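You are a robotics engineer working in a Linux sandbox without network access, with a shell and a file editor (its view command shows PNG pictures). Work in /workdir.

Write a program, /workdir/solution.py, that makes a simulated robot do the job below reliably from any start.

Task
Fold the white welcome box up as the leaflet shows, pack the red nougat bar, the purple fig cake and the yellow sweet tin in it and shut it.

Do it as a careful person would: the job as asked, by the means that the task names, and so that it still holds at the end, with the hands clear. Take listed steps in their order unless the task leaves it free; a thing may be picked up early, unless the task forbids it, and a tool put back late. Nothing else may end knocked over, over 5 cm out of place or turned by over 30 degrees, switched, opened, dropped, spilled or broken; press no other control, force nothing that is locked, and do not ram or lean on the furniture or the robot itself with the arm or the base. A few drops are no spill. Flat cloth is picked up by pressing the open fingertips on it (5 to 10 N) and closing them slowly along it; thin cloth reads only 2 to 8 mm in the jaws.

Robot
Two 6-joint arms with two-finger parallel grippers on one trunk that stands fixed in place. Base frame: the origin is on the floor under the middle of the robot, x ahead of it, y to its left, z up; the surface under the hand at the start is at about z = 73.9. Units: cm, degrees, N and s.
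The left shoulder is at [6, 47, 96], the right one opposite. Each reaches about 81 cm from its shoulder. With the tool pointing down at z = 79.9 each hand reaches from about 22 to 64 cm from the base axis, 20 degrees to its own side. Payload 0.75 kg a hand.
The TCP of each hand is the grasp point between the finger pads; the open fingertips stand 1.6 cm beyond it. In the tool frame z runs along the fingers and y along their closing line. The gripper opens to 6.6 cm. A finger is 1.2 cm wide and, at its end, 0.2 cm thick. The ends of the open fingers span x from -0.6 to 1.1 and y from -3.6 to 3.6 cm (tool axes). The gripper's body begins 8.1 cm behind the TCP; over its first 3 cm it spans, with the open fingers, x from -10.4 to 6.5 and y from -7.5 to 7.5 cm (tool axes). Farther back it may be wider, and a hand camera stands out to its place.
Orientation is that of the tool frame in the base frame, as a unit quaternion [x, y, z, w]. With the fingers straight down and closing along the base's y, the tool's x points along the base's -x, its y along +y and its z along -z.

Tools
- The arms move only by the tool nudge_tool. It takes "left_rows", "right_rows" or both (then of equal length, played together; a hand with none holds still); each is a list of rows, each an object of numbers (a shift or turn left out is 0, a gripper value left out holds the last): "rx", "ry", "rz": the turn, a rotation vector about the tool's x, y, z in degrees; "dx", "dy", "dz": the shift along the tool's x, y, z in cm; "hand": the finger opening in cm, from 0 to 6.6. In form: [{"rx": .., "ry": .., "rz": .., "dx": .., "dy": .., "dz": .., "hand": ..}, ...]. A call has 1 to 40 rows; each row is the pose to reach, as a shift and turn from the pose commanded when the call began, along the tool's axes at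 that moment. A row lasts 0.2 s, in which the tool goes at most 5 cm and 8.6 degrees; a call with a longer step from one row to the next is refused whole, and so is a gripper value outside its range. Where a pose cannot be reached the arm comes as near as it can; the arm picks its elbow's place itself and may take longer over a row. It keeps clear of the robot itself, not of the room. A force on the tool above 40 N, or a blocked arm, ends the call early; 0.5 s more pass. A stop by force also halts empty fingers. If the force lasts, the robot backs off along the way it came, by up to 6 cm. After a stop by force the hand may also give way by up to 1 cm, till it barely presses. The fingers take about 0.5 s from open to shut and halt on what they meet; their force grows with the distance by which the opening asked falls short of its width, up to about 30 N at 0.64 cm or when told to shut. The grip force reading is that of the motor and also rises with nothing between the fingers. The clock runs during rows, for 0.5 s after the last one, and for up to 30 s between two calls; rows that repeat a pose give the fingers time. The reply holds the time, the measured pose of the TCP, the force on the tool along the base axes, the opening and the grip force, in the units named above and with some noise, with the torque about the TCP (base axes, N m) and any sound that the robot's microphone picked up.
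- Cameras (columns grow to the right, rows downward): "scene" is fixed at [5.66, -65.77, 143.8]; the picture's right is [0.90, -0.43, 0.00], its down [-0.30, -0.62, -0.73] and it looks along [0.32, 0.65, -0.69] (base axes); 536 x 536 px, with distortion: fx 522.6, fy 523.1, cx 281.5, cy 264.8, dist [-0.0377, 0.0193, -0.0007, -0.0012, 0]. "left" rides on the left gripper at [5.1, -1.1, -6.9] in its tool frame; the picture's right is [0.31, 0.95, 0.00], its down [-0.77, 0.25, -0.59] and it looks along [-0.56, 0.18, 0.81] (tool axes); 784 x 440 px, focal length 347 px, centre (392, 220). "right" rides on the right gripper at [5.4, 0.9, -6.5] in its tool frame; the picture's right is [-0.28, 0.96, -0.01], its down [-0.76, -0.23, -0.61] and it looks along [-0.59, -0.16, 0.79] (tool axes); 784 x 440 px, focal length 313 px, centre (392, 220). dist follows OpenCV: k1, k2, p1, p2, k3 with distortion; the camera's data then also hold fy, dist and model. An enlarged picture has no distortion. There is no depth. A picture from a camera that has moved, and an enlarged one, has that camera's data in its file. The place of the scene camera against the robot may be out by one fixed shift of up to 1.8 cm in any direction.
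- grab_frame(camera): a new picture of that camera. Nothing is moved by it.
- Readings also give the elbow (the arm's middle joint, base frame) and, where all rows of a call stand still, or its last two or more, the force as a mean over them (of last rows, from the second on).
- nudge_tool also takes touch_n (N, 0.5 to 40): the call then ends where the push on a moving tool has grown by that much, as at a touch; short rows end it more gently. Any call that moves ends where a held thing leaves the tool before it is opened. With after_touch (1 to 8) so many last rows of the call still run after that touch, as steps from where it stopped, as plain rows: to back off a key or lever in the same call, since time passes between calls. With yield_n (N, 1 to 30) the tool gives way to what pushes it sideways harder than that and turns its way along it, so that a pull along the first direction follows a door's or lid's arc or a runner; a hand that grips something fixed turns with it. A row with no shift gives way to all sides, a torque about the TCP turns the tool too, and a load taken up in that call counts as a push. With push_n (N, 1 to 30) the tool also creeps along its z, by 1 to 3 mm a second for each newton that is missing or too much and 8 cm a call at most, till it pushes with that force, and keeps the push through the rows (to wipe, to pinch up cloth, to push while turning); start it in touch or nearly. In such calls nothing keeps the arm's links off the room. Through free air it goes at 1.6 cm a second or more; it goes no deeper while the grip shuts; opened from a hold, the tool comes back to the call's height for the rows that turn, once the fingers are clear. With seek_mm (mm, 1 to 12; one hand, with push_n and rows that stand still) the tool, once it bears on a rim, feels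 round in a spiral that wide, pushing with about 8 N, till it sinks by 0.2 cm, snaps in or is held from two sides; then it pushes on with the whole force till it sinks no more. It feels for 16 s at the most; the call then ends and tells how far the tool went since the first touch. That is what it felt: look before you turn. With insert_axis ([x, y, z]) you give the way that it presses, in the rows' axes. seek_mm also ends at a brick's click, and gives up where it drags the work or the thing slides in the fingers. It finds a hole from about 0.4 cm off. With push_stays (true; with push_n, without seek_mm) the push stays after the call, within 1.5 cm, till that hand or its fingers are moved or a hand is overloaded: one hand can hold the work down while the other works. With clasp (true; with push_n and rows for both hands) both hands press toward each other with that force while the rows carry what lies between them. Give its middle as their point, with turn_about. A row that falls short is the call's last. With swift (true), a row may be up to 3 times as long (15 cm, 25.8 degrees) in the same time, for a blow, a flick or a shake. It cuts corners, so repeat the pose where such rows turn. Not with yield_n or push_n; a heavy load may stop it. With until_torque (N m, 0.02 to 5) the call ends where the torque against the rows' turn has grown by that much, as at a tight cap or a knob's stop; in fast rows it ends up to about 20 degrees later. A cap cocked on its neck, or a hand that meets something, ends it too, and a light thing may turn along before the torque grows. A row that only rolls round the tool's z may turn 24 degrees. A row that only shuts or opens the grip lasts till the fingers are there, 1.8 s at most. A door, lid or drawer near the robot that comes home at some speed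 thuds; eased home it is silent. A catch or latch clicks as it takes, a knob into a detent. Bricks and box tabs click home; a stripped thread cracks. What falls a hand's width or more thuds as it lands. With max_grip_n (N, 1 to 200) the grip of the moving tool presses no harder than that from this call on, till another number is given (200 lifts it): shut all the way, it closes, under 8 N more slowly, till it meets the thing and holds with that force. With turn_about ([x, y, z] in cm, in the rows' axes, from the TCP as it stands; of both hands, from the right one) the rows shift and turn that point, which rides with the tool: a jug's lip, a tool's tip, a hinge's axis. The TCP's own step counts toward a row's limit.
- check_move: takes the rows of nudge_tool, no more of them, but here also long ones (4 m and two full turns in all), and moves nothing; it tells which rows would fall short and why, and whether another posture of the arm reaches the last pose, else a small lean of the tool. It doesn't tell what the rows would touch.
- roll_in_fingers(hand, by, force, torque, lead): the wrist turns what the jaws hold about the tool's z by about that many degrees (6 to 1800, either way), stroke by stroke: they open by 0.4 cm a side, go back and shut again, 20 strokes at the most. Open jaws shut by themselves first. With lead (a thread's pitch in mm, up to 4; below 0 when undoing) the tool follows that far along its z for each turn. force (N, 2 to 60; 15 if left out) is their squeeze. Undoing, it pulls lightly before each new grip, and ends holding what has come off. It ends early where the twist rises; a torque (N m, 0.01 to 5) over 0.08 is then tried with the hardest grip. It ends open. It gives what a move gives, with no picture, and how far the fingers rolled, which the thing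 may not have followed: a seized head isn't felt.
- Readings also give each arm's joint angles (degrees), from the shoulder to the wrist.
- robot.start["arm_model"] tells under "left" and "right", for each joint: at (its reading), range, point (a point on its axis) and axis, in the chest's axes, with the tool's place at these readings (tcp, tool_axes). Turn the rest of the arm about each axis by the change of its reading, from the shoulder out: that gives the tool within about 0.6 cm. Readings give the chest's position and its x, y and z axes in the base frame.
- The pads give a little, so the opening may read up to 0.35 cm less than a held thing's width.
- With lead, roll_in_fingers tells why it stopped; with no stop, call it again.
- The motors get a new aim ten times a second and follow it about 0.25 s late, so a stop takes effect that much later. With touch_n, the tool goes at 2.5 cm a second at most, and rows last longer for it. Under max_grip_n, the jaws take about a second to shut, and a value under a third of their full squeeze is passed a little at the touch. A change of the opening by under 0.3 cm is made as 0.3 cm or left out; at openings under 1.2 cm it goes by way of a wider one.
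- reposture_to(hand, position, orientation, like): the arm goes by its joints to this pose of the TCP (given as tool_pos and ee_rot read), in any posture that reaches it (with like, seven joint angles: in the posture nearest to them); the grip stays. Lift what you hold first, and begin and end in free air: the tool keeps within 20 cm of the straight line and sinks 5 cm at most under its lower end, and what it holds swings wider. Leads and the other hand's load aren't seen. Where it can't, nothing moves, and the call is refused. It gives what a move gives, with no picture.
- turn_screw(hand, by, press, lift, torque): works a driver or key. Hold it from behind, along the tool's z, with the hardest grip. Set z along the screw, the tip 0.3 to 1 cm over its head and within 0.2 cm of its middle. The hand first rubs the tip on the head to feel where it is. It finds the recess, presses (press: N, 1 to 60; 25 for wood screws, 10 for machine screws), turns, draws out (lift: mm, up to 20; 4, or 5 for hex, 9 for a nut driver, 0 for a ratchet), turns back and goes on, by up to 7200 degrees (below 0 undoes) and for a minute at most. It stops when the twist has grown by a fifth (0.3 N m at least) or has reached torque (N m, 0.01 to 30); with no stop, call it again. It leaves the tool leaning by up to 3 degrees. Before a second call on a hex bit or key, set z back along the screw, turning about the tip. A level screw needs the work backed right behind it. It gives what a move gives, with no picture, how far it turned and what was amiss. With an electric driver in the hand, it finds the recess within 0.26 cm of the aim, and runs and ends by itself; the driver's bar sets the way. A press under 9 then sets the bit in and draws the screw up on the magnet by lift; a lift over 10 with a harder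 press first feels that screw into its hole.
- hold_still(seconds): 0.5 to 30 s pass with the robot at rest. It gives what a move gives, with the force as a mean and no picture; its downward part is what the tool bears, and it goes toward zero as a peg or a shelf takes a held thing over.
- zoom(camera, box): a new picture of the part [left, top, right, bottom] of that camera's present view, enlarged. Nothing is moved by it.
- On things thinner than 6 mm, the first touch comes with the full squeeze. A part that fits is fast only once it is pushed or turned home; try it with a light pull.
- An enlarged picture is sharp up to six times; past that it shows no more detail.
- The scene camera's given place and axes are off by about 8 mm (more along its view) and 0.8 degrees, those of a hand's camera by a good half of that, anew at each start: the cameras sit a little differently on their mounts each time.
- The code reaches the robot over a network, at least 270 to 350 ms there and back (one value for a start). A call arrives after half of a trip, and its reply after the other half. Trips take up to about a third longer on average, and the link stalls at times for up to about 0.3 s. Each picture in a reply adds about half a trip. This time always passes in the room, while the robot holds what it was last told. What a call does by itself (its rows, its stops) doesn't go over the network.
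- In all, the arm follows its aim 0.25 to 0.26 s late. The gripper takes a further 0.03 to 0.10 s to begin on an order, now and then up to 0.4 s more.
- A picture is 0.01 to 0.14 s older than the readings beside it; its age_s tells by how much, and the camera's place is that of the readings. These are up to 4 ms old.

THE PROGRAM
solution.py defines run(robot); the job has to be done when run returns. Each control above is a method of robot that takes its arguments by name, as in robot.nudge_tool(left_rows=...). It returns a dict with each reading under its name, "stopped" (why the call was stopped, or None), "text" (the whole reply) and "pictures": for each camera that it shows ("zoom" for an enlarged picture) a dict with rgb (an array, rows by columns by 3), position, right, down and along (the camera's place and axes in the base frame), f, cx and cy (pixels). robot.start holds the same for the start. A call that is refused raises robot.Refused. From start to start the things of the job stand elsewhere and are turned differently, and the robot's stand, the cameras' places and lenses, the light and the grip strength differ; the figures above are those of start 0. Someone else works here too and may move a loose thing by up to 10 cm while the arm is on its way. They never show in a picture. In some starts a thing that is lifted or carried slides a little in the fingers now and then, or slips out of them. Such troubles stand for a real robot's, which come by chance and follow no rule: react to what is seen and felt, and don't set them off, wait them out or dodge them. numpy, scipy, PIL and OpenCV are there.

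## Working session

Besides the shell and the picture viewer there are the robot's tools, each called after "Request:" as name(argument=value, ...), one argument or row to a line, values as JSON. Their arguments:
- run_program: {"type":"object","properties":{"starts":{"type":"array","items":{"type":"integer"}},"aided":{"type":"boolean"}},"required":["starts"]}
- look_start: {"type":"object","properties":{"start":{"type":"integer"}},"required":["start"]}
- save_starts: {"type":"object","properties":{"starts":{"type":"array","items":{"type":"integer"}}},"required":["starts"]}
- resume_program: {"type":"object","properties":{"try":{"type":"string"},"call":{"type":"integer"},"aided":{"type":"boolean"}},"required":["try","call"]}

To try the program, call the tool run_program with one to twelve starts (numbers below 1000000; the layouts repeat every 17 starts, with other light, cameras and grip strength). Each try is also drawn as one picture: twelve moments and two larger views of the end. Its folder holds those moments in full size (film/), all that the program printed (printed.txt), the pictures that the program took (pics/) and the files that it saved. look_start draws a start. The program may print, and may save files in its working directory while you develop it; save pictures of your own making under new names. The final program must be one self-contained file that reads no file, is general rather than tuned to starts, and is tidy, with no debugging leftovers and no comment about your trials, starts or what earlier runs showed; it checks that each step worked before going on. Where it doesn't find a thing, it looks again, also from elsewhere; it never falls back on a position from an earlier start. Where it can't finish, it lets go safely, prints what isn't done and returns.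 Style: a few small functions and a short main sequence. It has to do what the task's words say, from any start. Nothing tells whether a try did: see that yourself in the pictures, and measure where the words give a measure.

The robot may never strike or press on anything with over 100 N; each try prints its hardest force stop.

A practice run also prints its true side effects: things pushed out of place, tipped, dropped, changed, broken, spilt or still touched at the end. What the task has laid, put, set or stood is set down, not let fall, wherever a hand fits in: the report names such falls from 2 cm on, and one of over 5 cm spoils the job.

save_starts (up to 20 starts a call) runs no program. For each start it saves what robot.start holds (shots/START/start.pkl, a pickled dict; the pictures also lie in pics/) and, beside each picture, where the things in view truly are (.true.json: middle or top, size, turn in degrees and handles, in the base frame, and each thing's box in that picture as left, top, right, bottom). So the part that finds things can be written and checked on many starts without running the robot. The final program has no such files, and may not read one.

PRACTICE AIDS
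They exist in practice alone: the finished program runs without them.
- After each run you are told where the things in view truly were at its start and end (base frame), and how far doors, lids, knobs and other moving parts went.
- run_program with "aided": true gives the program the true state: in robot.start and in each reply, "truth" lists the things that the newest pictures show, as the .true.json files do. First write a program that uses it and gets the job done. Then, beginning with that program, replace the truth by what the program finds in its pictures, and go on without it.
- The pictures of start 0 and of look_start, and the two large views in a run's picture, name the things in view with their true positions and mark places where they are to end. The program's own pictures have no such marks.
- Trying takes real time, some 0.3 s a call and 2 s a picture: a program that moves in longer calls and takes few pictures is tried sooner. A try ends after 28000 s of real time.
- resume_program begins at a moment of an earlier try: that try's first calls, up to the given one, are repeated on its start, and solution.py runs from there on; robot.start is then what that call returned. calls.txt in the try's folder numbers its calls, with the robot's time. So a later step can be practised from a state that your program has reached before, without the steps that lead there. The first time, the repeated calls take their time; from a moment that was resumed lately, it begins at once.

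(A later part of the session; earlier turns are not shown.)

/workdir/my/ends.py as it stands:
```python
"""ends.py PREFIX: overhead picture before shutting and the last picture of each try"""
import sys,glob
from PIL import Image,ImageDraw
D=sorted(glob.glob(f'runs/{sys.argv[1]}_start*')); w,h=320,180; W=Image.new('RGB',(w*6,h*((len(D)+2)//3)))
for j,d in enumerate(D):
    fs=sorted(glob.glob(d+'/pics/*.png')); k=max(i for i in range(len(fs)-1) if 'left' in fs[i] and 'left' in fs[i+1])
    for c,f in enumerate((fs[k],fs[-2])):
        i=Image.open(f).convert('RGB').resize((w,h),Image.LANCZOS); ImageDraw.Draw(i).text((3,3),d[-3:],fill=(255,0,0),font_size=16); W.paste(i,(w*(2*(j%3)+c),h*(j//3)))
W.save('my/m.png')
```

Request:
run_program(
  starts=[2061,2064,741,2050,2001,2086,2035,2012,2027,2013,724,2049],
)

```text
start 2061: the program ran to its end; ended at 2104 s after 808 calls; force stops 0; side effects: none; picture: runs/118_start2061/film.png
truly, at the start (base frame, cm): white welcome box middle [30.6, -11.4, 74.3], turned 154.0 degrees; red nougat bar middle [41.8, 11.9, 75.1], turned -158.0 degrees; white welcome box inside top [30.5, -11.5, 74.4], turned 154.0 degrees; purple fig cake middle [54.1, 3.6, 75.1], turned 37.0 degrees; yellow sweet tin middle [60.5, 9.7, 75.1], turned -159.0 degrees; white welcome box left side middle [40.2, -16.1, 74.3], turned to -0.0 degrees (shut 90.0, open 0.0); white welcome box left front ear middle [45.1, -6.0, 74.3], turned to -0.0 degrees (shut 90.0, open 0.0); white welcome box left back ear middle [35.3, -26.1, 74.3], turned to 0.0 degrees (shut 90.0, open 0.0); white welcome box front wall middle [35.5, -1.3, 74.3], turned to -0.0 degrees (shut 90.0, open 0.0); white welcome box back wall middle [25.6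, -21.5, 74.3], turned to -0.0 degrees (shut 90.0, open 0.0); white welcome box wall top middle [36.8, 1.3, 74.3], turned to -0.0 degrees (shut 90.0, open 0.0); white welcome box inner wall middle [38.1, 3.8, 74.3], turned to -0.0 degrees (shut 90.0, open 0.0); white welcome box right side middle [21.0, -6.7, 74.3], turned to -0.0 degrees (shut 90.0, open 0.0); white welcome box right front ear middle [25.9, 3.4, 74.3], turned to -0.0 degrees (shut 90.0, open 0.0); box leaflet middle [57.2, -37.8, 87.4], turned -145.0 degrees; white welcome box left lid wing middle [29.5, -35.6, 74.3], turned to 0.0 degrees (shut 90.0, open 0.0)
truly, at the end (base frame, cm): white welcome box middle [36.5, 1.2, 74.3], turned -179.0 degrees; white welcome box wall top middle [36.3, 9.6, 79.4], turned to 85.9 degrees (shut 90.0, open 0.0); white welcome box front wall middle [36.3, 9.9, 76.8], turned to 89.5 degrees (shut 90.0, open 0.0); white welcome box inner wall middle [36.3, 9.2, 76.9], turned to 93.3 degrees (shut 90.0, open 0.0); white welcome box lid middle [36.6, 0.5, 79.0], turned to 94.6 degrees (shut 90.0, open 0.0); white welcome box right side middle [28.4, 1.0, 76.8], turned to 90.0 degrees (shut 90.0, open 0.0); white welcome box right lid wing middle [29.0, 0.6, 77.0], turned to 93.7 degrees (shut 90.0, open 0.0); box leaflet middle [60.7, -40.7, 87.4], turned -135.0 degrees; white welcome box left lid wing middle [44.0, 1.0, 77.1], turned to 95.7 degrees (shut 90.0, open 0.0); white welcome box left side middle [44.7, 1.4, 76.8], turned to 89.7 degrees (shut 90.0, open 0.0); white welcome box back wall middle [36.7, -7.5, 76.8], turned to 87.7 degrees (shut 90.0, open 0.0)
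truly, parts that move: white welcome box left side turns from 90 (shut) to 0 (open) degrees: -0 at the start, -0.1 to 140.6 on the way, 89.7 at the end; white welcome box left front ear turns from 90 (shut) to 0 (open) degrees: -0 at the start, -11.9 to 162.6 on the way, 89.6 at the end; white welcome box left back ear turns from 90 (shut) to 0 (open) degrees: 0 at the start, -13.3 to 160.7 on the way, 89.5 at the end; white welcome box front wall turns from 90 (shut) to 0 (open) degrees: -0 at the start, -0 to 90.6 on the way, 89.5 at the end; white welcome box back wall turns from 90 (shut) to 0 (open) degrees: -0 at the start, -10.2 to 90.5 on the way, 87.7 at the end; white welcome box wall top turns from 90 (shut) to 0 (open) degrees: -0 at the start, -0 to 96.4 on the way, 85.9 at the end; white welcome box inner wall turns from 90 (shut) to 0 (open) degrees: -0 at the start, -0 to 101.1 on the way, 93.3 at the end; white welcome box right side turns from 90 (shut) to 0 (open) degrees: -0 at the start, -0 to 137.6 on the way, 90 at the end
The box is folded, packed and shut.

start 2064: the program ran to its end; ended at 1743 s after 655 calls; force stops 1, the hardest at 40 N; side effects: none; picture: runs/118_start2064/film.png
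truly, at the start (base frame, cm): white welcome box middle [39.5, -11.7, 74.0], turned -158.0 degrees; red nougat bar middle [31.3, 29.9, 74.8], turned -54.0 degrees; white welcome box inside top [39.6, -11.9, 74.2], turned -158.0 degrees; purple fig cake middle [51.3, 29.6, 74.9], turned 109.0 degrees; yellow sweet tin middle [46.8, 17.5, 74.9], turned 78.0 degrees; white welcome box right front ear middle [25.4, -5.2, 74.0], turned to -0.0 degrees (shut 90.0, open 0.0); white welcome box right side middle [29.5, -15.7, 74.0], turned to 0.0 degrees (shut 90.0, open 0.0); white welcome box front wall middle [35.4, -1.3, 74.0], turned to -0.0 degrees (shut 90.0, open 0.0); white welcome box wall top middle [34.3, 1.4, 74.0], turned to -0.0 degrees (shut 90.0, open 0.0); white welcome box inner wall middle [33.2, 4.0, 74.0], turned to -0.0 degrees (shut 90.0, open 0.0); white welcome box right back ear middle [33.7, -26.1, 74.0], turned to 0.0 degrees (shut 90.0, open 0.0); white welcome box back wall middle [43.6, -22.2, 74.0], turned to -0.0 degrees (shut 90.0, open 0.0); white welcome box left front ear middle [45.3, 2.7, 74.0], turned to -0.0 degrees (shut 90.0, open 0.0); white welcome box left side middle [49.5, -7.8, 74.0], turned to -0.0 degrees (shut 90.0, open 0.0); white welcome box left back ear middle [53.6, -18.2, 74.0], turned to 0.0 degrees (shut 90.0, open 0.0); white welcome box right lid wing middle [38.7, -36.0, 74.0], turned to 0.0 degrees (shut 90.0, open 0.0)
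truly, at the end (base frame, cm): white welcome box wall top middle [36.7, 10.7, 79.2], turned to 87.9 degrees (shut 90.0, open 0.0); white welcome box front wall middle [36.7, 11.1, 76.6], turned to 89.4 degrees (shut 90.0, open 0.0); white welcome box inner wall middle [36.7, 10.4, 76.7], turned to 91.3 degrees (shut 90.0, open 0.0); white welcome box lid middle [37.0, 1.7, 78.8], turned to 94.6 degrees (shut 90.0, open 0.0); white welcome box right side middle [28.9, 2.1, 76.6], turned to 89.6 degrees (shut 90.0, open 0.0); white welcome box right lid wing middle [29.5, 1.6, 76.8], turned to 94.8 degrees (shut 90.0, open 0.0); white welcome box left lid wing middle [44.6, 2.2, 76.8], turned to 94.9 degrees (shut 90.0, open 0.0); white welcome box left side middle [45.2, 2.7, 76.6], turned to 89.6 degrees (shut 90.0, open 0.0); white welcome box back wall middle [37.4, -6.4, 76.6], turned to 87.7 degrees (shut 90.0, open 0.0); tennis ball middle [67.7, 26.3, 77.6], turned 116.0 degrees; blue trinket dish middle [67.7, 26.3, 74.9], turned -64.0 degrees
truly, parts that move: white welcome box right front ear turns from 90 (shut) to 0 (open) degrees: -0 at the start, -5.7 to 160.4 on the way, 89.6 at the end; white welcome box right side turns from 90 (shut) to 0 (open) degrees: 0 at the start, -0.6 to 137.5 on the way, 89.6 at the end; white welcome box front wall turns from 90 (shut) to 0 (open) degrees: -0 at the start, -0 to 90.6 on the way, 89.4 at the end; white welcome box wall top turns from 90 (shut) to 0 (open) degrees: -0 at the start, -0.1 to 96.7 on the way, 87.9 at the end; white welcome box inner wall turns from 90 (shut) to 0 (open) degrees: -0 at the start, -0 to 100.3 on the way, 91.3 at the end; white welcome box right back ear turns from 90 (shut)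 to 0 (open) degrees: 0 at the start, -5.7 to 159.7 on the way, 89.5 at the end; white welcome box back wall turns from 90 (shut) to 0 (open) degrees: -0 at the start, -9.6 to 90.5 on the way, 87.7 at the end; white welcome box left front ear turns from 90 (shut) to 0 (open) degrees: -0 at the start, -9.2 to 161.7 on the way, 89.6 at the end
The box is folded, packed and shut.

start 741: the program ran to its end; ended at 1890 s after 700 calls; force stops 1, the hardest at 40 N; side effects: none; picture: runs/118_start741/film.png
truly, at the start (base frame, cm): white welcome box middle [36.7, -21.0, 74.9], turned -174.0 degrees; red nougat bar middle [21.2, 21.6, 75.7], turned 84.0 degrees; white welcome box inside top [36.7, -21.2, 75.1], turned -174.0 degrees; purple fig cake middle [26.8, 6.4, 75.8], turned 56.0 degrees; yellow sweet tin middle [37.2, 3.6, 75.8], turned 115.0 degrees; white welcome box left side middle [47.4, -19.9, 74.9], turned to -0.0 degrees (shut 90.0, open 0.0); white welcome box left back ear middle [48.5, -31.0, 74.9], turned to 0.0 degrees (shut 90.0, open 0.0); white welcome box back wall middle [37.9, -32.2, 74.9], turned to -0.0 degrees (shut 90.0, open 0.0); white welcome box left front ear middle [46.2, -8.7, 74.9], turned to -0.0 degrees (shut 90.0, open 0.0); white welcome box front wall middle [35.6, -9.8, 74.9], turned to -0.0 degrees (shut 90.0, open 0.0); white welcome box right side middle [26.1, -22.1, 74.9], turned to -0.0 degrees (shut 90.0, open 0.0); white welcome box right back ear middle [27.2, -33.2, 74.9], turned to 0.0 degrees (shut 90.0, open 0.0); white welcome box wall top middle [35.3, -7.0, 74.9], turned to -0.0 degrees (shut 90.0, open 0.0); box leaflet middle [69.4, -20.4, 88.1], turned -94.0 degrees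; white welcome box lid middle [39.0, -42.8, 74.9], turned to 0.0 degrees (shut 90.0, open 0.0); white welcome box left lid wing middle [48.7, -42.1, 74.9], turned to 0.0 degrees (shut 90.0, open 0.0)
truly, at the end (base frame, cm): white welcome box wall top middle [35.5, 10.5, 80.1], turned to 87.0 degrees (shut 90.0, open 0.0); white welcome box front wall middle [35.5, 10.8, 77.5], turned to 89.4 degrees (shut 90.0, open 0.0); white welcome box inner wall middle [35.5, 10.1, 77.6], turned to 92.2 degrees (shut 90.0, open 0.0); tennis ball middle [45.6, 25.9, 78.5], turned 52.0 degrees; white welcome box lid middle [35.9, 1.4, 79.7], turned to 94.6 degrees (shut 90.0, open 0.0); blue trinket dish middle [45.6, 25.9, 75.8], turned -128.0 degrees; white welcome box right side middle [27.7, 1.8, 77.5], turned to 89.6 degrees (shut 90.0, open 0.0); white welcome box right lid wing middle [28.4, 1.3, 77.7], turned to 95.4 degrees (shut 90.0, open 0.0); white welcome box left side middle [44.0, 2.5, 77.5], turned to 89.7 degrees (shut 90.0, open 0.0); white welcome box back wall middle [36.2, -6.6, 77.5], turned to 87.7 degrees (shut 90.0, open 0.0); box leaflet middle [69.4, -20.4, 88.1], turned -94.0 degrees
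truly, parts that move: white welcome box left side turns from 90 (shut) to 0 (open) degrees: -0 at the start, -0 to 143 on the way, 89.7 at the end; white welcome box left back ear turns from 90 (shut) to 0 (open) degrees: 0 at the start, -19.2 to 160 on the way, 89.5 at the end; white welcome box back wall turns from 90 (shut) to 0 (open) degrees: -0 at the start, -8.1 to 90.5 on the way, 87.7 at the end; white welcome box left front ear turns from 90 (shut) to 0 (open) degrees: -0 at the start, -17.4 to 164 on the way, 89.6 at the end; white welcome box front wall turns from 90 (shut) to 0 (open) degrees: -0 at the start, -0.2 to 90.5 on the way, 89.4 at the end; white welcome box right side turns from 90 (shut) to 0 (open) degrees: -0 at the start, -0 to 142.7 on the way, 89.6 at the end; white welcome box right back ear turns from 90 (shut) to 0 (open) degrees: 0 at the start, -18.9 to 155.3 on the way, 89.5 at the end; white welcome box wall top turns from 90 (shut) to 0 (open) degrees: -0 at the start, -0 to 97.4 on the way, 87 at the end
The box is folded, packed and shut.

start 2050: the program ran to its end; ended at 1884 s after 710 calls; force stops 0; side effects: none; picture: runs/118_start2050/film.png
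truly, at the start (base frame, cm): white welcome box middle [36.7, -21.0, 75.0], turned -174.0 degrees; red nougat bar middle [21.3, 21.6, 75.8], turned 84.0 degrees; white welcome box inside top [36.7, -21.2, 75.2], turned -174.0 degrees; purple fig cake middle [26.9, 6.4, 75.9], turned 56.0 degrees; yellow sweet tin middle [37.2, 3.6, 75.9], turned 115.0 degrees; white welcome box inner wall middle [35.0, -4.1, 75.0], turned to -0.0 degrees (shut 90.0, open 0.0); white welcome box wall top middle [35.3, -7.0, 75.0], turned to -0.0 degrees (shut 90.0, open 0.0); tennis ball middle [45.6, 25.9, 78.6], turned 52.0 degrees; white welcome box front wall middle [35.6, -9.8, 75.0], turned to -0.0 degrees (shut 90.0, open 0.0); white welcome box left side middle [47.4, -19.9, 75.0], turned to -0.0 degrees (shut 90.0, open 0.0); white welcome box right side middle [26.1, -22.1, 75.0], turned to -0.0 degrees (shut 90.0, open 0.0); white welcome box back wall middle [37.9, -32.2, 75.0], turned to -0.0 degrees (shut 90.0, open 0.0); white welcome box left front ear middle [46.2, -8.7, 75.0], turned to -0.0 degrees (shut 90.0, open 0.0); blue trinket dish middle [45.6, 25.9, 75.9], turned -128.0 degrees; white welcome box left back ear middle [48.5, -31.0, 75.0], turned to 0.0 degrees (shut 90.0, open 0.0); white welcome box right back ear middle [27.2, -33.2, 75.0], turned to 0.0 degrees (shut 90.0, open 0.0)
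truly, at the end (base frame, cm): white welcome box wall top middle [35.6, 10.2, 80.2], turned to 88.1 degrees (shut 90.0, open 0.0); white welcome box front wall middle [35.6, 10.6, 77.6], turned to 89.4 degrees (shut 90.0, open 0.0); white welcome box inner wall middle [35.7, 9.8, 77.6], turned to 91.1 degrees (shut 90.0, open 0.0); tennis ball middle [45.6, 25.9, 78.6], turned 52.0 degrees; white welcome box lid middle [36.2, 1.2, 79.8], turned to 94.6 degrees (shut 90.0, open 0.0); blue trinket dish middle [45.6, 25.9, 75.9], turned -128.0 degrees; white welcome box right side middle [28.0, 1.4, 77.6], turned to 89.8 degrees (shut 90.0, open 0.0); white welcome box right lid wing middle [28.7, 0.9, 77.8], turned to 94.6 degrees (shut 90.0, open 0.0); white welcome box left side middle [44.3, 2.4, 77.6], turned to 89.7 degrees (shut 90.0, open 0.0); white welcome box back wall middle [36.8, -6.8, 77.6], turned to 87.7 degrees (shut 90.0, open 0.0); box leaflet middle [69.4, -20.4, 88.2], turned -94.0 degrees
truly, parts that move: white welcome box inner wall turns from 90 (shut) to 0 (open) degrees: -0 at the start, -0 to 100.2 on the way, 91.1 at the end; white welcome box wall top turns from 90 (shut) to 0 (open) degrees: -0 at the start, -0 to 97.1 on the way, 88.1 at the end; white welcome box front wall turns from 90 (shut) to 0 (open) degrees: -0 at the start, -0 to 90.6 on the way, 89.4 at the end; white welcome box left side turns from 90 (shut) to 0 (open) degrees: -0 at the start, -0.1 to 141.4 on the way, 89.7 at the end; white welcome box right side turns from 90 (shut) to 0 (open) degrees: -0 at the start, -0 to 134.5 on the way, 89.8 at the end; white welcome box back wall turns from 90 (shut) to 0 (open) degrees: -0 at the start, -10 to 90.5 on the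 way, 87.7 at the end; white welcome box left front ear turns from 90 (shut) to 0 (open) degrees: -0 at the start, -13.8 to 161.3 on the way, 89.6 at the end; white welcome box left back ear turns from 90 (shut) to 0 (open) degrees: 0 at the start, -15.9 to 159.7 on the way, 89.5 at the end
The box is folded, packed and shut.

start 2001: the program ran to its end; ended at 1899 s after 726 calls; force stops 0; side effects: none; picture: runs/118_start2001/film.png
truly, at the start (base frame, cm): white welcome box middle [32.3, -22.4, 73.4], turned -161.0 degrees; red nougat bar middle [23.7, 2.5, 74.2], turned 150.0 degrees; white welcome box inside top [32.3, -22.6, 73.5], turned -161.0 degrees; purple fig cake middle [34.0, 11.5, 74.2], turned 117.0 degrees; yellow sweet tin middle [47.8, -2.0, 74.2], turned -72.0 degrees; white welcome box back wall middle [36.0, -33.1, 73.4], turned to -0.0 degrees (shut 90.0, open 0.0); white welcome box left back ear middle [46.1, -29.5, 73.4], turned to 0.0 degrees (shut 90.0, open 0.0); white welcome box right back ear middle [25.8, -36.5, 73.4], turned to 0.0 degrees (shut 90.0, open 0.0); white welcome box lid middle [39.4, -43.2, 73.4], turned to 0.0 degrees (shut 90.0, open 0.0); white welcome box left side middle [42.4, -18.9, 73.4], turned to -0.0 degrees (shut 90.0, open 0.0); white welcome box right side middle [22.2, -25.9, 73.4], turned to -0.0 degrees (shut 90.0, open 0.0); white welcome box left lid wing middle [48.7, -40.3, 73.4], turned to 0.0 degrees (shut 90.0, open 0.0); tennis ball middle [49.9, 16.0, 76.9], turned 43.0 degrees; white welcome box right lid wing middle [30.4, -46.6, 73.4], turned to 0.0 degrees (shut 90.0, open 0.0); white welcome box inner wall middle [26.8, -6.4, 73.4], turned to -0.0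 degrees (shut 90.0, open 0.0); white welcome box left front ear middle [38.7, -8.3, 73.4], turned to -0.0 degrees (shut 90.0, open 0.0)
truly, at the end (base frame, cm): white welcome box wall top middle [35.5, 10.3, 78.5], turned to 84.7 degrees (shut 90.0, open 0.0); white welcome box front wall middle [35.5, 10.6, 76.0], turned to 89.5 degrees (shut 90.0, open 0.0); white welcome box inner wall middle [35.5, 9.9, 76.0], turned to 94.5 degrees (shut 90.0, open 0.0); white welcome box lid flap middle [35.5, 9.4, 75.7], turned to 85.1 degrees (shut 90.0, open 0.0); white welcome box lid middle [35.7, 1.2, 78.2], turned to 94.6 degrees (shut 90.0, open 0.0); tennis ball middle [49.9, 16.0, 76.9], turned 43.0 degrees; white welcome box right side middle [27.5, 1.8, 76.0], turned to 89.6 degrees (shut 90.0, open 0.0); white welcome box right lid wing middle [28.2, 1.3, 76.2], turned to 96.2 degrees (shut 90.0, open 0.0); blue trinket dish middle [49.9, 16.0, 74.2], turned -137.0 degrees; white welcome box left lid wing middle [43.1, 1.6, 76.2], turned to 97.3 degrees (shut 90.0, open 0.0); white welcome box left side middle [43.8, 2.1, 76.0], turned to 89.7 degrees (shut 90.0, open 0.0); box leaflet middle [63.9, -41.5, 86.5], turned -84.0 degrees; white welcome box back wall middle [35.8, -6.8, 76.0], turned to 87.7 degrees (shut 90.0, open 0.0)
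truly, parts that move: white welcome box back wall turns from 90 (shut) to 0 (open) degrees: -0 at the start, -9.3 to 90.5 on the way, 87.7 at the end; white welcome box left back ear turns from 90 (shut) to 0 (open) degrees: 0 at the start, -11.6 to 160.8 on the way, 89.6 at the end; white welcome box right back ear turns from 90 (shut) to 0 (open) degrees: 0 at the start, -12.5 to 156.3 on the way, 89.5 at the end; white welcome box lid turns from 90 (shut) to 0 (open) degrees: 0 at the start, -6.1 to 94.6 on the way, 94.6 at the end; white welcome box left side turns from 90 (shut) to 0 (open) degrees: -0 at the start, -0.1 to 142.2 on the way, 89.7 at the end; white welcome box right side turns from 90 (shut) to 0 (open) degrees: -0 at the start, -0.1 to 140.3 on the way, 89.6 at the end; white welcome box left lid wing turns from 90 (shut) to 0 (open) degrees: 0 at the start, 0 to 172 on the way, 97.3 at the end; white welcome box right lid wing turns from 90 (shut) to 0 (open) degrees: 0 at the start, 0 to 172 on the way, 96.2 at the end
The box is folded, packed and shut.

start 2086: the program ran to its end; ended at 1837 s after 712 calls; force stops 1, the hardest at 40 N; side effects: none; picture: runs/118_start2086/film.png
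truly, at the start (base frame, cm): white welcome box middle [32.3, -22.4, 73.6], turned -161.0 degrees; red nougat bar middle [23.7, 2.5, 74.4], turned 150.0 degrees; white welcome box inside top [32.4, -22.6, 73.7], turned -161.0 degrees; purple fig cake middle [34.0, 11.5, 74.4], turned 118.0 degrees; yellow sweet tin middle [47.8, -1.9, 74.4], turned -72.0 degrees; tennis ball middle [49.9, 16.1, 77.1], turned 43.0 degrees; white welcome box inner wall middle [26.8, -6.4, 73.6], turned to -0.0 degrees (shut 90.0, open 0.0); white welcome box left front ear middle [38.7, -8.3, 73.6], turned to -0.0 degrees (shut 90.0, open 0.0); white welcome box back wall middle [36.0, -33.0, 73.6], turned to -0.0 degrees (shut 90.0, open 0.0); white welcome box lid middle [39.5, -43.2, 73.6], turned to 0.0 degrees (shut 90.0, open 0.0); white welcome box wall top middle [27.7, -9.1, 73.6], turned to -0.0 degrees (shut 90.0, open 0.0); blue trinket dish middle [49.9, 16.1, 74.4], turned -137.0 degrees; white welcome box left lid wing middle [48.7, -40.3, 73.6], turned to 0.0 degrees (shut 90.0, open 0.0); white welcome box left back ear middle [46.1, -29.5, 73.6], turned to 0.0 degrees (shut 90.0, open 0.0); white welcome box front wall middle [28.6, -11.8, 73.6], turned to -0.0 degrees (shut 90.0, open 0.0); white welcome box right lid wing middle [30.4, -46.6, 73.6], turned to 0.0 degrees (shut 90.0, open 0.0)
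truly, at the end (base frame, cm): white welcome box middle [35.9, 1.5, 73.6], turned -178.0 degrees; white welcome box wall top middle [35.7, 9.8, 78.7], turned to 86.5 degrees (shut 90.0, open 0.0); white welcome box front wall middle [35.6, 10.1, 76.2], turned to 89.4 degrees (shut 90.0, open 0.0); white welcome box inner wall middle [35.7, 9.4, 76.2], turned to 92.7 degrees (shut 90.0, open 0.0); white welcome box lid flap middle [35.7, 9.0, 75.9], turned to 85.1 degrees (shut 90.0, open 0.0); white welcome box lid middle [35.9, 0.7, 78.4], turned to 94.6 degrees (shut 90.0, open 0.0); tennis ball middle [49.9, 16.1, 77.1], turned 43.0 degrees; white welcome box right side middle [27.7, 1.2, 76.2], turned to 89.7 degrees (shut 90.0, open 0.0); white welcome box right lid wing middle [28.4, 0.8, 76.4], turned to 94.6 degrees (shut 90.0, open 0.0); blue trinket dish middle [49.9, 16.1, 74.4], turned -137.0 degrees; white welcome box left lid wing middle [43.4, 1.2, 76.4], turned to 96.0 degrees (shut 90.0, open 0.0); white welcome box left side middle [44.0, 1.7, 76.2], turned to 89.7 degrees (shut 90.0, open 0.0); box leaflet middle [63.9, -41.5, 86.7], turned -84.0 degrees; white welcome box back wall middle [36.1, -7.3, 76.2], turned to 87.7 degrees (shut 90.0, open 0.0)
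truly, parts that move: white welcome box inner wall turns from 90 (shut) to 0 (open) degrees: -0 at the start, -0 to 106.1 on the way, 92.7 at the end; white welcome box left front ear turns from 90 (shut) to 0 (open) degrees: -0 at the start, -8.8 to 156.6 on the way, 89.6 at the end; white welcome box back wall turns from 90 (shut) to 0 (open) degrees: -0 at the start, -10.3 to 90.5 on the way, 87.7 at the end; white welcome box lid turns from 90 (shut) to 0 (open) degrees: 0 at the start, -6.5 to 94.6 on the way, 94.6 at the end; white welcome box wall top turns from 90 (shut) to 0 (open) degrees: -0 at the start, -0.1 to 97.8 on the way, 86.5 at the end; white welcome box left lid wing turns from 90 (shut) to 0 (open) degrees: 0 at the start, 0 to 172 on the way, 96 at the end; white welcome box left back ear turns from 90 (shut) to 0 (open) degrees: 0 at the start, -9.4 to 160 on the way, 89.5 at the end; white welcome box front wall turns from 90 (shut) to 0 (open) degrees: -0 at the start, -0 to 90.6 on the way, 89.4 at the end
The box is folded, packed and shut.

start 2035: the program ran to its end; ended at 1837 s after 694 calls; force stops 0; side effects: none; picture: runs/118_start2035/film.png
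truly, at the start (base frame, cm): white welcome box middle [38.1, -7.7, 73.9], turned -161.0 degrees; red nougat bar middle [29.5, 17.2, 74.7], turned 150.0 degrees; white welcome box inside top [38.2, -7.9, 74.1], turned -161.0 degrees; purple fig cake middle [39.8, 26.2, 74.8], turned 118.0 degrees; yellow sweet tin middle [53.6, 12.8, 74.8], turned -72.0 degrees; white welcome box right side middle [28.0, -11.2, 73.9], turned to -0.0 degrees (shut 90.0, open 0.0); white welcome box right front ear middle [24.3, -0.6, 73.9], turned to -0.0 degrees (shut 90.0, open 0.0); white welcome box inner wall middle [32.6, 8.3, 73.9], turned to -0.0 degrees (shut 90.0, open 0.0); white welcome box front wall middle [34.4, 2.9, 73.9], turned to -0.0 degrees (shut 90.0, open 0.0); white welcome box wall top middle [33.5, 5.6, 73.9], turned to -0.0 degrees (shut 90.0, open 0.0); white welcome box right back ear middle [31.6, -21.8, 73.9], turned to 0.0 degrees (shut 90.0, open 0.0); white welcome box left front ear middle [44.6, 6.4, 73.9], turned to -0.0 degrees (shut 90.0, open 0.0); white welcome box back wall middle [41.8, -18.3, 73.9], turned to -0.0 degrees (shut 90.0, open 0.0); white welcome box left side middle [48.2, -4.2, 73.9], turned to -0.0 degrees (shut 90.0, open 0.0); tennis ball middle [55.7, 30.8, 77.5], turned 43.0 degrees; white welcome box left back ear middle [51.9, -14.8, 73.9], turned to 0.0 degrees (shut 90.0, open 0.0)
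truly, at the end (base frame, cm): white welcome box middle [35.9, 2.1, 73.9], turned -178.0 degrees; white welcome box wall top middle [35.5, 10.4, 79.0], turned to 88.3 degrees (shut 90.0, open 0.0); white welcome box front wall middle [35.5, 10.7, 76.5], turned to 89.4 degrees (shut 90.0, open 0.0); white welcome box inner wall middle [35.5, 10.0, 76.5], turned to 90.9 degrees (shut 90.0, open 0.0); white welcome box lid middle [35.9, 1.3, 78.7], turned to 94.6 degrees (shut 90.0, open 0.0); white welcome box right side middle [27.7, 1.7, 76.5], turned to 90.0 degrees (shut 90.0, open 0.0); white welcome box left lid wing middle [43.4, 1.9, 76.7], turned to 95.1 degrees (shut 90.0, open 0.0); white welcome box left side middle [44.0, 2.4, 76.5], turned to 89.6 degrees (shut 90.0, open 0.0); tennis ball middle [55.7, 30.8, 77.5], turned 43.0 degrees; white welcome box back wall middle [36.2, -6.7, 76.5], turned to 87.7 degrees (shut 90.0, open 0.0); blue trinket dish middle [55.7, 30.8, 74.8], turned -137.0 degrees; box leaflet middle [69.7, -26.8, 87.0], turned -84.0 degrees
truly, parts that move: white welcome box right side turns from 90 (shut) to 0 (open) degrees: -0 at the start, -0 to 121.2 on the way, 90 at the end; white welcome box right front ear turns from 90 (shut) to 0 (open) degrees: -0 at the start, -1.8 to 161.9 on the way, 89.6 at the end; white welcome box inner wall turns from 90 (shut) to 0 (open) degrees: -0 at the start, -0 to 103.9 on the way, 90.9 at the end; white welcome box front wall turns from 90 (shut) to 0 (open) degrees: -0 at the start, -0.3 to 90.5 on the way, 89.4 at the end; white welcome box wall top turns from 90 (shut) to 0 (open) degrees: -0 at the start, -0.1 to 96.4 on the way, 88.3 at the end; white welcome box right back ear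 turns from 90 (shut) to 0 (open) degrees: 0 at the start, -3.1 to 156.6 on the way, 89.5 at the end; white welcome box left front ear turns from 90 (shut) to 0 (open) degrees: -0 at the start, -3.6 to 162.9 on the way, 89.6 at the end; white welcome box back wall turns from 90 (shut) to 0 (open) degrees: -0 at the start, -9.3 to 90.5 on the way, 87.7 at the end
The box is folded, packed and shut.

start 2012: the program ran to its end; ended at 1846 s after 714 calls; force stops 0; side effects: none; picture: runs/118_start2012/film.png
truly, at the start (base frame, cm): white welcome box middle [47.4, -17.8, 73.8], turned 167.0 degrees; red nougat bar middle [59.3, 13.1, 74.6], turned 81.0 degrees; white welcome box inside top [47.4, -18.0, 74.0], turned 167.0 degrees; purple fig cake middle [49.2, 17.0, 74.7], turned -20.0 degrees; yellow sweet tin middle [35.1, 7.5, 74.7], turned 32.0 degrees; white welcome box right side middle [37.0, -15.4, 73.8], turned to -0.0 degrees (shut 90.0, open 0.0); white welcome box right back ear middle [34.4, -26.3, 73.8], turned to 0.0 degrees (shut 90.0, open 0.0); white welcome box back wall middle [44.9, -28.7, 73.8], turned to -0.0 degrees (shut 90.0, open 0.0); white welcome box right front ear middle [39.5, -4.4, 73.8], turned to -0.0 degrees (shut 90.0, open 0.0); white welcome box right lid wing middle [32.9, -37.3, 73.8], turned to 0.0 degrees (shut 90.0, open 0.0); white welcome box front wall middle [49.9, -6.9, 73.8], turned to -0.0 degrees (shut 90.0, open 0.0); white welcome box lid middle [42.4, -39.2, 73.8], turned to 0.0 degrees (shut 90.0, open 0.0); white welcome box inner wall middle [51.2, -1.3, 73.8], turned to -0.0 degrees (shut 90.0, open 0.0); white welcome box left side middle [57.8, -20.2, 73.8], turned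 to -0.0 degrees (shut 90.0, open 0.0); white welcome box wall top middle [50.6, -4.1, 73.8], turned to -0.0 degrees (shut 90.0, open 0.0); white welcome box left back ear middle [55.3, -31.1, 73.8], turned to 0.0 degrees (shut 90.0, open 0.0)
truly, at the end (base frame, cm): white welcome box wall top middle [35.9, 9.9, 78.9], turned to 86.2 degrees (shut 90.0, open 0.0); white welcome box front wall middle [35.9, 10.2, 76.4], turned to 89.5 degrees (shut 90.0, open 0.0); white welcome box inner wall middle [35.9, 9.5, 76.4], turned to 92.9 degrees (shut 90.0, open 0.0); white welcome box lid flap middle [35.9, 9.1, 76.1], turned to 85.1 degrees (shut 90.0, open 0.0); white welcome box lid middle [36.3, 0.9, 78.6], turned to 94.6 degrees (shut 90.0, open 0.0); white welcome box right side middle [28.1, 1.3, 76.4], turned to 89.9 degrees (shut 90.0, open 0.0); white welcome box right lid wing middle [28.7, 0.8, 76.6], turned to 95.0 degrees (shut 90.0, open 0.0); white welcome box left side middle [44.4, 1.9, 76.4], turned to 89.7 degrees (shut 90.0, open 0.0); white welcome box back wall middle [36.6, -7.2, 76.4], turned to 87.7 degrees (shut 90.0, open 0.0); tennis ball middle [71.4, 15.7, 77.4], turned 97.0 degrees; blue trinket dish middle [71.4, 15.7, 74.7], turned -83.0 degrees
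truly, parts that move: white welcome box right side turns from 90 (shut) to 0 (open) degrees: -0 at the start, -0.2 to 131.6 on the way, 89.9 at the end; white welcome box right back ear turns from 90 (shut) to 0 (open) degrees: 0 at the start, -0.4 to 161.8 on the way, 89.5 at the end; white welcome box back wall turns from 90 (shut) to 0 (open) degrees: -0 at the start, -8.1 to 90.5 on the way, 87.7 at the end; white welcome box right front ear turns from 90 (shut) to 0 (open) degrees: -0 at the start, -1.3 to 161 on the way, 89.6 at the end; white welcome box right lid wing turns from 90 (shut) to 0 (open) degrees: 0 at the start, 0 to 172 on the way, 95 at the end; white welcome box front wall turns from 90 (shut) to 0 (open) degrees: -0 at the start, -0.3 to 90.6 on the way, 89.5 at the end; white welcome box lid turns from 90 (shut) to 0 (open) degrees: 0 at the start, -5.5 to 94.6 on the way, 94.6 at the end; white welcome box inner wall turns from 90 (shut) to 0 (open) degrees: -0 at the start, -0 to 104.8 on the way, 92.9 at the end
The box is folded, packed and shut.

start 2027: the program ran to its end; ended at 1871 s after 693 calls; force stops 0; side effects: none; picture: runs/118_start2027/film.png
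truly, at the start (base frame, cm): white welcome box middle [36.8, -10.9, 73.7], turned -161.0 degrees; red nougat bar middle [28.2, 13.5, 74.5], turned -113.0 degrees; white welcome box inside top [36.8, -11.1, 73.8], turned -161.0 degrees; purple fig cake middle [42.7, 16.3, 74.5], turned 82.0 degrees; yellow sweet tin middle [43.0, 25.1, 74.5], turned -114.0 degrees; white welcome box back wall middle [40.4, -21.6, 73.7], turned to -0.0 degrees (shut 90.0, open 0.0); white welcome box left side middle [46.9, -7.5, 73.7], turned to -0.0 degrees (shut 90.0, open 0.0); white welcome box left back ear middle [50.5, -18.0, 73.7], turned to 0.0 degrees (shut 90.0, open 0.0); white welcome box right side middle [26.6, -14.4, 73.7], turned to -0.0 degrees (shut 90.0, open 0.0); white welcome box right back ear middle [30.2, -25.0, 73.7], turned to 0.0 degrees (shut 90.0, open 0.0); white welcome box front wall middle [33.1, -0.3, 73.7], turned to -0.0 degrees (shut 90.0, open 0.0); white welcome box lid middle [43.8, -31.7, 73.7], turned to 0.0 degrees (shut 90.0, open 0.0); white welcome box wall top middle [32.2, 2.4, 73.7], turned to -0.0 degrees (shut 90.0, open 0.0); white welcome box left front ear middle [43.2, 3.2, 73.7], turned to -0.0 degrees (shut 90.0, open 0.0); white welcome box right front ear middle [23.0, -3.7, 73.7], turned to -0.0 degrees (shut 90.0, open 0.0); white welcome box left lid wing middle [53.1, -28.9, 73.7], turned to 0.0 degrees (shut 90.0, open 0.0)
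truly, at the end (base frame, cm): white welcome box middle [36.0, 2.3, 73.7], turned -176.0 degrees; white welcome box wall top middle [35.5, 10.7, 78.8], turned to 87.2 degrees (shut 90.0, open 0.0); white welcome box front wall middle [35.5, 11.0, 76.2], turned to 89.4 degrees (shut 90.0, open 0.0); white welcome box inner wall middle [35.5, 10.3, 76.3], turned to 92.0 degrees (shut 90.0, open 0.0); white welcome box lid middle [36.1, 1.6, 78.4], turned to 94.6 degrees (shut 90.0, open 0.0); white welcome box right side middle [27.9, 1.8, 76.2], turned to 90.1 degrees (shut 90.0, open 0.0); white welcome box right lid wing middle [28.6, 1.4, 76.5], turned to 96.5 degrees (shut 90.0, open 0.0); white welcome box left lid wing middle [43.5, 2.3, 76.5], turned to 97.4 degrees (shut 90.0, open 0.0); white welcome box left side middle [44.2, 2.8, 76.2], turned to 89.7 degrees (shut 90.0, open 0.0); white welcome box back wall middle [36.6, -6.4, 76.2], turned to 87.7 degrees (shut 90.0, open 0.0); tennis ball middle [66.3, 24.0, 77.2], turned 59.0 degrees; blue trinket dish middle [66.3, 24.0, 74.5], turned -121.0 degrees; box leaflet middle [74.2, -10.7, 86.8], turned -100.0 degrees
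truly, parts that move: white welcome box back wall turns from 90 (shut) to 0 (open) degrees: -0 at the start, -8.5 to 90.5 on the way, 87.7 at the end; white welcome box left side turns from 90 (shut) to 0 (open) degrees: -0 at the start, -0.1 to 142.1 on the way, 89.7 at the end; white welcome box left back ear turns from 90 (shut) to 0 (open) degrees: 0 at the start, -17.6 to 155.2 on the way, 89.5 at the end; white welcome box right side turns from 90 (shut) to 0 (open) degrees: -0 at the start, -0 to 144.5 on the way, 90.1 at the end; white welcome box right back ear turns from 90 (shut) to 0 (open) degrees: 0 at the start, -23.4 to 150.7 on the way, 89.5 at the end; white welcome box front wall turns from 90 (shut) to 0 (open) degrees: -0 at the start, -0.2 to 90.5 on the way, 89.4 at the end; white welcome box lid turns from 90 (shut) to 0 (open) degrees: 0 at the start, -6 to 94.7 on the way, 94.6 at the end; white welcome box wall top turns from 90 (shut) to 0 (open) degrees: -0 at the start, -0.1 to 97.6 on the way, 87.2 at the end
The box is folded, packed and shut.

start 2013: the program ran to its end; ended at 1765 s after 676 calls; force stops 0; side effects: none; picture: runs/118_start2013/film.png
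truly, at the start (base frame, cm): white welcome box middle [39.9, -21.7, 73.7], turned -158.0 degrees; red nougat bar middle [31.8, 19.9, 74.5], turned -54.0 degrees; white welcome box inside top [40.0, -21.9, 73.9], turned -158.0 degrees; purple fig cake middle [51.7, 19.6, 74.6], turned 109.0 degrees; yellow sweet tin middle [47.3, 7.5, 74.6], turned 78.0 degrees; white welcome box front wall middle [35.8, -11.3, 73.7], turned to -0.0 degrees (shut 90.0, open 0.0); white welcome box wall top middle [34.7, -8.6, 73.7], turned to -0.0 degrees (shut 90.0, open 0.0); white welcome box right side middle [30.0, -25.7, 73.7], turned to 0.0 degrees (shut 90.0, open 0.0); white welcome box left side middle [49.9, -17.8, 73.7], turned to -0.0 degrees (shut 90.0, open 0.0); white welcome box right front ear middle [25.8, -15.2, 73.7], turned to -0.0 degrees (shut 90.0, open 0.0); white welcome box inner wall middle [33.7, -5.9, 73.7], turned to -0.0 degrees (shut 90.0, open 0.0); white welcome box left front ear middle [45.7, -7.3, 73.7], turned to -0.0 degrees (shut 90.0, open 0.0); white welcome box back wall middle [44.1, -32.1, 73.7], turned to -0.0 degrees (shut 90.0, open 0.0); white welcome box right back ear middle [34.1, -36.0, 73.7], turned to 0.0 degrees (shut 90.0, open 0.0); white welcome box left back ear middle [54.0, -28.2, 73.7], turned to 0.0 degrees (shut 90.0, open 0.0); white welcome box lid middle [48.0, -42.1, 73.7], turned to 0.0 degrees (shut 90.0, open 0.0)
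truly, at the end (base frame, cm): white welcome box wall top middle [36.2, 10.7, 78.8], turned to 86.1 degrees (shut 90.0, open 0.0); white welcome box front wall middle [36.2, 11.0, 76.3], turned to 89.5 degrees (shut 90.0, open 0.0); white welcome box inner wall middle [36.3, 10.3, 76.3], turned to 93.1 degrees (shut 90.0, open 0.0); white welcome box lid flap middle [36.3, 9.8, 76.1], turned to 85.1 degrees (shut 90.0, open 0.0); white welcome box lid middle [36.8, 1.6, 78.5], turned to 94.6 degrees (shut 90.0, open 0.0); white welcome box right side middle [28.6, 1.8, 76.3], turned to 89.6 degrees (shut 90.0, open 0.0); white welcome box right lid wing middle [29.3, 1.4, 76.5], turned to 94.4 degrees (shut 90.0, open 0.0); white welcome box left lid wing middle [44.2, 2.4, 76.5], turned to 97.4 degrees (shut 90.0, open 0.0); white welcome box left side middle [44.9, 2.9, 76.3], turned to 89.6 degrees (shut 90.0, open 0.0); white welcome box back wall middle [37.3, -6.4, 76.3], turned to 87.7 degrees (shut 90.0, open 0.0); tennis ball middle [68.1, 16.4, 77.3], turned 116.0 degrees; blue trinket dish middle [68.1, 16.4, 74.6], turned -64.0 degrees; box leaflet middle [78.0, -19.8, 86.8], turned -80.0 degrees
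truly, parts that move: white welcome box front wall turns from 90 (shut) to 0 (open) degrees: -0 at the start, -0.2 to 90.5 on the way, 89.5 at the end; white welcome box wall top turns from 90 (shut) to 0 (open) degrees: -0 at the start, -0 to 97.1 on the way, 86.1 at the end; white welcome box right side turns from 90 (shut) to 0 (open) degrees: 0 at the start, -0.4 to 142.2 on the way, 89.6 at the end; white welcome box left side turns from 90 (shut) to 0 (open) degrees: -0 at the start, -0.3 to 139.4 on the way, 89.6 at the end; white welcome box right front ear turns from 90 (shut) to 0 (open) degrees: -0 at the start, -15.4 to 162.3 on the way, 89.6 at the end; white welcome box inner wall turns from 90 (shut) to 0 (open) degrees: -0 at the start, -0 to 109.2 on the way, 93.1 at the end; white welcome box left front ear turns from 90 (shut) to 0 (open) degrees: -0 at the start, -9.3 to 162.5 on the way, 89.6 at the end; white welcome box back wall turns from 90 (shut) to 0 (open) degrees: -0 at the start, -10 to 90.5 on the way, 87.7 at the end
The box is folded, packed and shut.

start 724: the program ran to its end; ended at 1892 s after 702 calls; force stops 1, the hardest at 40 N; side effects: none; picture: runs/118_start724/film.png
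truly, at the start (base frame, cm): white welcome box middle [42.0, -25.7, 74.6], turned -174.0 degrees; red nougat bar middle [26.6, 16.9, 75.4], turned 84.0 degrees; white welcome box inside top [42.1, -25.8, 74.7], turned -174.0 degrees; purple fig cake middle [32.2, 1.7, 75.4], turned 56.0 degrees; yellow sweet tin middle [42.6, -1.0, 75.4], turned 115.0 degrees; white welcome box front wall middle [40.9, -14.5, 74.6], turned to -0.0 degrees (shut 90.0, open 0.0); white welcome box right front ear middle [30.2, -15.6, 74.6], turned to -0.0 degrees (shut 90.0, open 0.0); white welcome box wall top middle [40.6, -11.6, 74.6], turned to -0.0 degrees (shut 90.0, open 0.0); white welcome box right side middle [31.4, -26.8, 74.6], turned to -0.0 degrees (shut 90.0, open 0.0); white welcome box inner wall middle [40.3, -8.8, 74.6], turned to -0.0 degrees (shut 90.0, open 0.0); tennis ball middle [50.9, 21.3, 78.1], turned 52.0 degrees; white welcome box left front ear middle [51.5, -13.4, 74.6], turned to -0.0 degrees (shut 90.0, open 0.0); white welcome box left side middle [52.7, -24.6, 74.6], turned to -0.0 degrees (shut 90.0, open 0.0); white welcome box back wall middle [43.2, -36.8, 74.6], turned to -0.0 degrees (shut 90.0, open 0.0); blue trinket dish middle [50.9, 21.3, 75.4], turned -128.0 degrees; white welcome box right back ear middle [32.6, -37.9, 74.6], turned to 0.0 degrees (shut 90.0, open 0.0)
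truly, at the end (base frame, cm): white welcome box middle [35.6, 2.3, 74.6], turned -178.0 degrees; white welcome box wall top middle [35.4, 10.7, 79.7], turned to 87.6 degrees (shut 90.0, open 0.0); white welcome box front wall middle [35.3, 11.0, 77.1], turned to 89.4 degrees (shut 90.0, open 0.0); white welcome box inner wall middle [35.4, 10.3, 77.2], turned to 91.6 degrees (shut 90.0, open 0.0); white welcome box lid middle [35.7, 1.6, 79.3], turned to 94.6 degrees (shut 90.0, open 0.0); tennis ball middle [50.9, 21.3, 78.1], turned 52.0 degrees; white welcome box right side middle [27.5, 2.0, 77.1], turned to 89.7 degrees (shut 90.0, open 0.0); white welcome box right lid wing middle [28.2, 1.6, 77.4], turned to 96.5 degrees (shut 90.0, open 0.0); white welcome box left lid wing middle [43.1, 2.1, 77.4], turned to 96.2 degrees (shut 90.0, open 0.0); blue trinket dish middle [50.9, 21.3, 75.4], turned -128.0 degrees; white welcome box left side middle [43.8, 2.6, 77.1], turned to 89.6 degrees (shut 90.0, open 0.0); white welcome box back wall middle [35.9, -6.4, 77.1], turned to 87.7 degrees (shut 90.0, open 0.0); box leaflet middle [74.7, -25.1, 87.7], turned -94.0 degrees
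truly, parts that move: white welcome box front wall turns from 90 (shut) to 0 (open) degrees: -0 at the start, -0.4 to 90.6 on the way, 89.4 at the end; white welcome box right front ear turns from 90 (shut) to 0 (open) degrees: -0 at the start, -18.2 to 156.4 on the way, 89.6 at the end; white welcome box wall top turns from 90 (shut) to 0 (open) degrees: -0 at the start, -0.1 to 97.2 on the way, 87.6 at the end; white welcome box right side turns from 90 (shut) to 0 (open) degrees: -0 at the start, -0 to 143.1 on the way, 89.7 at the end; white welcome box inner wall turns from 90 (shut) to 0 (open) degrees: -0 at the start, -0 to 109.4 on the way, 91.6 at the end; white welcome box left front ear turns from 90 (shut) to 0 (open) degrees: -0 at the start, -8.6 to 161.5 on the way, 89.6 at the end; white welcome box left side turns from 90 (shut) to 0 (open) degrees: -0 at the start, -0.1 to 139 on the way, 89.6 at the end; white welcome box back wall turns from 90 (shut) to 0 (open) degrees: -0 at the start, -8.9 to 90.5 on the way, 87.7 at the end
The box is folded, packed and shut.

start 2049: the program ran to its end; ended at 1791 s after 685 calls; force stops 1, the hardest at 40 N; side effects: none; picture: runs/118_start2049/film.png
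truly, at the start (base frame, cm): white welcome box middle [38.2, -10.7, 74.7], turned -153.0 degrees; red nougat bar middle [28.1, 28.4, 75.5], turned -92.0 degrees; white welcome box inside top [38.3, -10.8, 74.9], turned -153.0 degrees; purple fig cake middle [33.6, 17.0, 75.6], turned -64.0 degrees; yellow sweet tin middle [55.9, 16.6, 75.6], turned 165.0 degrees; white welcome box front wall middle [33.0, -0.7, 74.7], turned to -0.0 degrees (shut 90.0, open 0.0); white welcome box wall top middle [31.7, 1.9, 74.7], turned to -0.0 degrees (shut 90.0, open 0.0); white welcome box inner wall middle [30.4, 4.4, 74.7], turned to -0.0 degrees (shut 90.0, open 0.0); white welcome box right front ear middle [23.5, -5.6, 74.7], turned to -0.0 degrees (shut 90.0, open 0.0); white welcome box right side middle [28.7, -15.6, 74.7], turned to -0.0 degrees (shut 90.0, open 0.0); white welcome box left front ear middle [42.5, 4.2, 74.7], turned to -0.0 degrees (shut 90.0, open 0.0); white welcome box left side middle [47.7, -5.7, 74.7], turned to -0.0 degrees (shut 90.0, open 0.0); white welcome box back wall middle [43.4, -20.6, 74.7], turned to -0.0 degrees (shut 90.0, open 0.0); white welcome box right back ear middle [33.9, -25.5, 74.7], turned to 0.0 degrees (shut 90.0, open 0.0); white welcome box left back ear middle [52.8, -15.6, 74.7], turned to 0.0 degrees (shut 90.0, open 0.0); tennis ball middle [53.4, 31.9, 78.3], turned 104.0 degrees
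truly, at the end (base frame, cm): white welcome box wall top middle [35.5, 10.5, 79.9], turned to 87.2 degrees (shut 90.0, open 0.0); white welcome box front wall middle [35.5, 10.9, 77.3], turned to 89.4 degrees (shut 90.0, open 0.0); white welcome box inner wall middle [35.5, 10.2, 77.4], turned to 92.0 degrees (shut 90.0, open 0.0); white welcome box lid flap middle [35.5, 9.7, 77.1], turned to 85.1 degrees (shut 90.0, open 0.0); white welcome box lid middle [35.8, 1.5, 79.5], turned to 94.6 degrees (shut 90.0, open 0.0); white welcome box right side middle [27.7, 1.9, 77.3], turned to 89.7 degrees (shut 90.0, open 0.0); white welcome box right lid wing middle [28.3, 1.5, 77.5], turned to 95.2 degrees (shut 90.0, open 0.0); white welcome box left lid wing middle [43.3, 2.0, 77.5], turned to 96.0 degrees (shut 90.0, open 0.0); white welcome box left side middle [44.0, 2.5, 77.3], turned to 89.6 degrees (shut 90.0, open 0.0); tennis ball middle [53.4, 31.9, 78.3], turned 104.0 degrees; blue trinket dish middle [53.4, 31.9, 75.6], turned -76.0 degrees; white welcome box back wall middle [36.2, -6.6, 77.3], turned to 87.7 degrees (shut 90.0, open 0.0)
truly, parts that move: white welcome box front wall turns from 90 (shut) to 0 (open) degrees: -0 at the start, -0 to 90.6 on the way, 89.4 at the end; white welcome box wall top turns from 90 (shut) to 0 (open) degrees: -0 at the start, -0 to 97.1 on the way, 87.2 at the end; white welcome box inner wall turns from 90 (shut) to 0 (open) degrees: -0 at the start, -0 to 109.2 on the way, 92 at the end; white welcome box right front ear turns from 90 (shut) to 0 (open) degrees: -0 at the start, -9.3 to 155.8 on the way, 89.6 at the end; white welcome box right side turns from 90 (shut) to 0 (open) degrees: -0 at the start, -0.6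 to 140.5 on the way, 89.7 at the end; white welcome box left front ear turns from 90 (shut) to 0 (open) degrees: -0 at the start, -7.1 to 156.8 on the way, 89.6 at the end; white welcome box left side turns from 90 (shut) to 0 (open) degrees: -0 at the start, -0.1 to 137.5 on the way, 89.6 at the end; white welcome box back wall turns from 90 (shut) to 0 (open) degrees: -0 at the start, -9.4 to 90.5 on the way, 87.7 at the end
The box is folded, packed and shut.
```

```bash
cd /workdir && cmp solution.py my/final_j.py && echo same; grep -n 'DEV\|[^.]log(\|peek\|seen(\| st(' solution.py; wc solution.py; python3 -m py_compile solution.py && echo ok; python3 my/ends.py 118
```

```text
same
 1604 10563 78923 solution.py
ok
```

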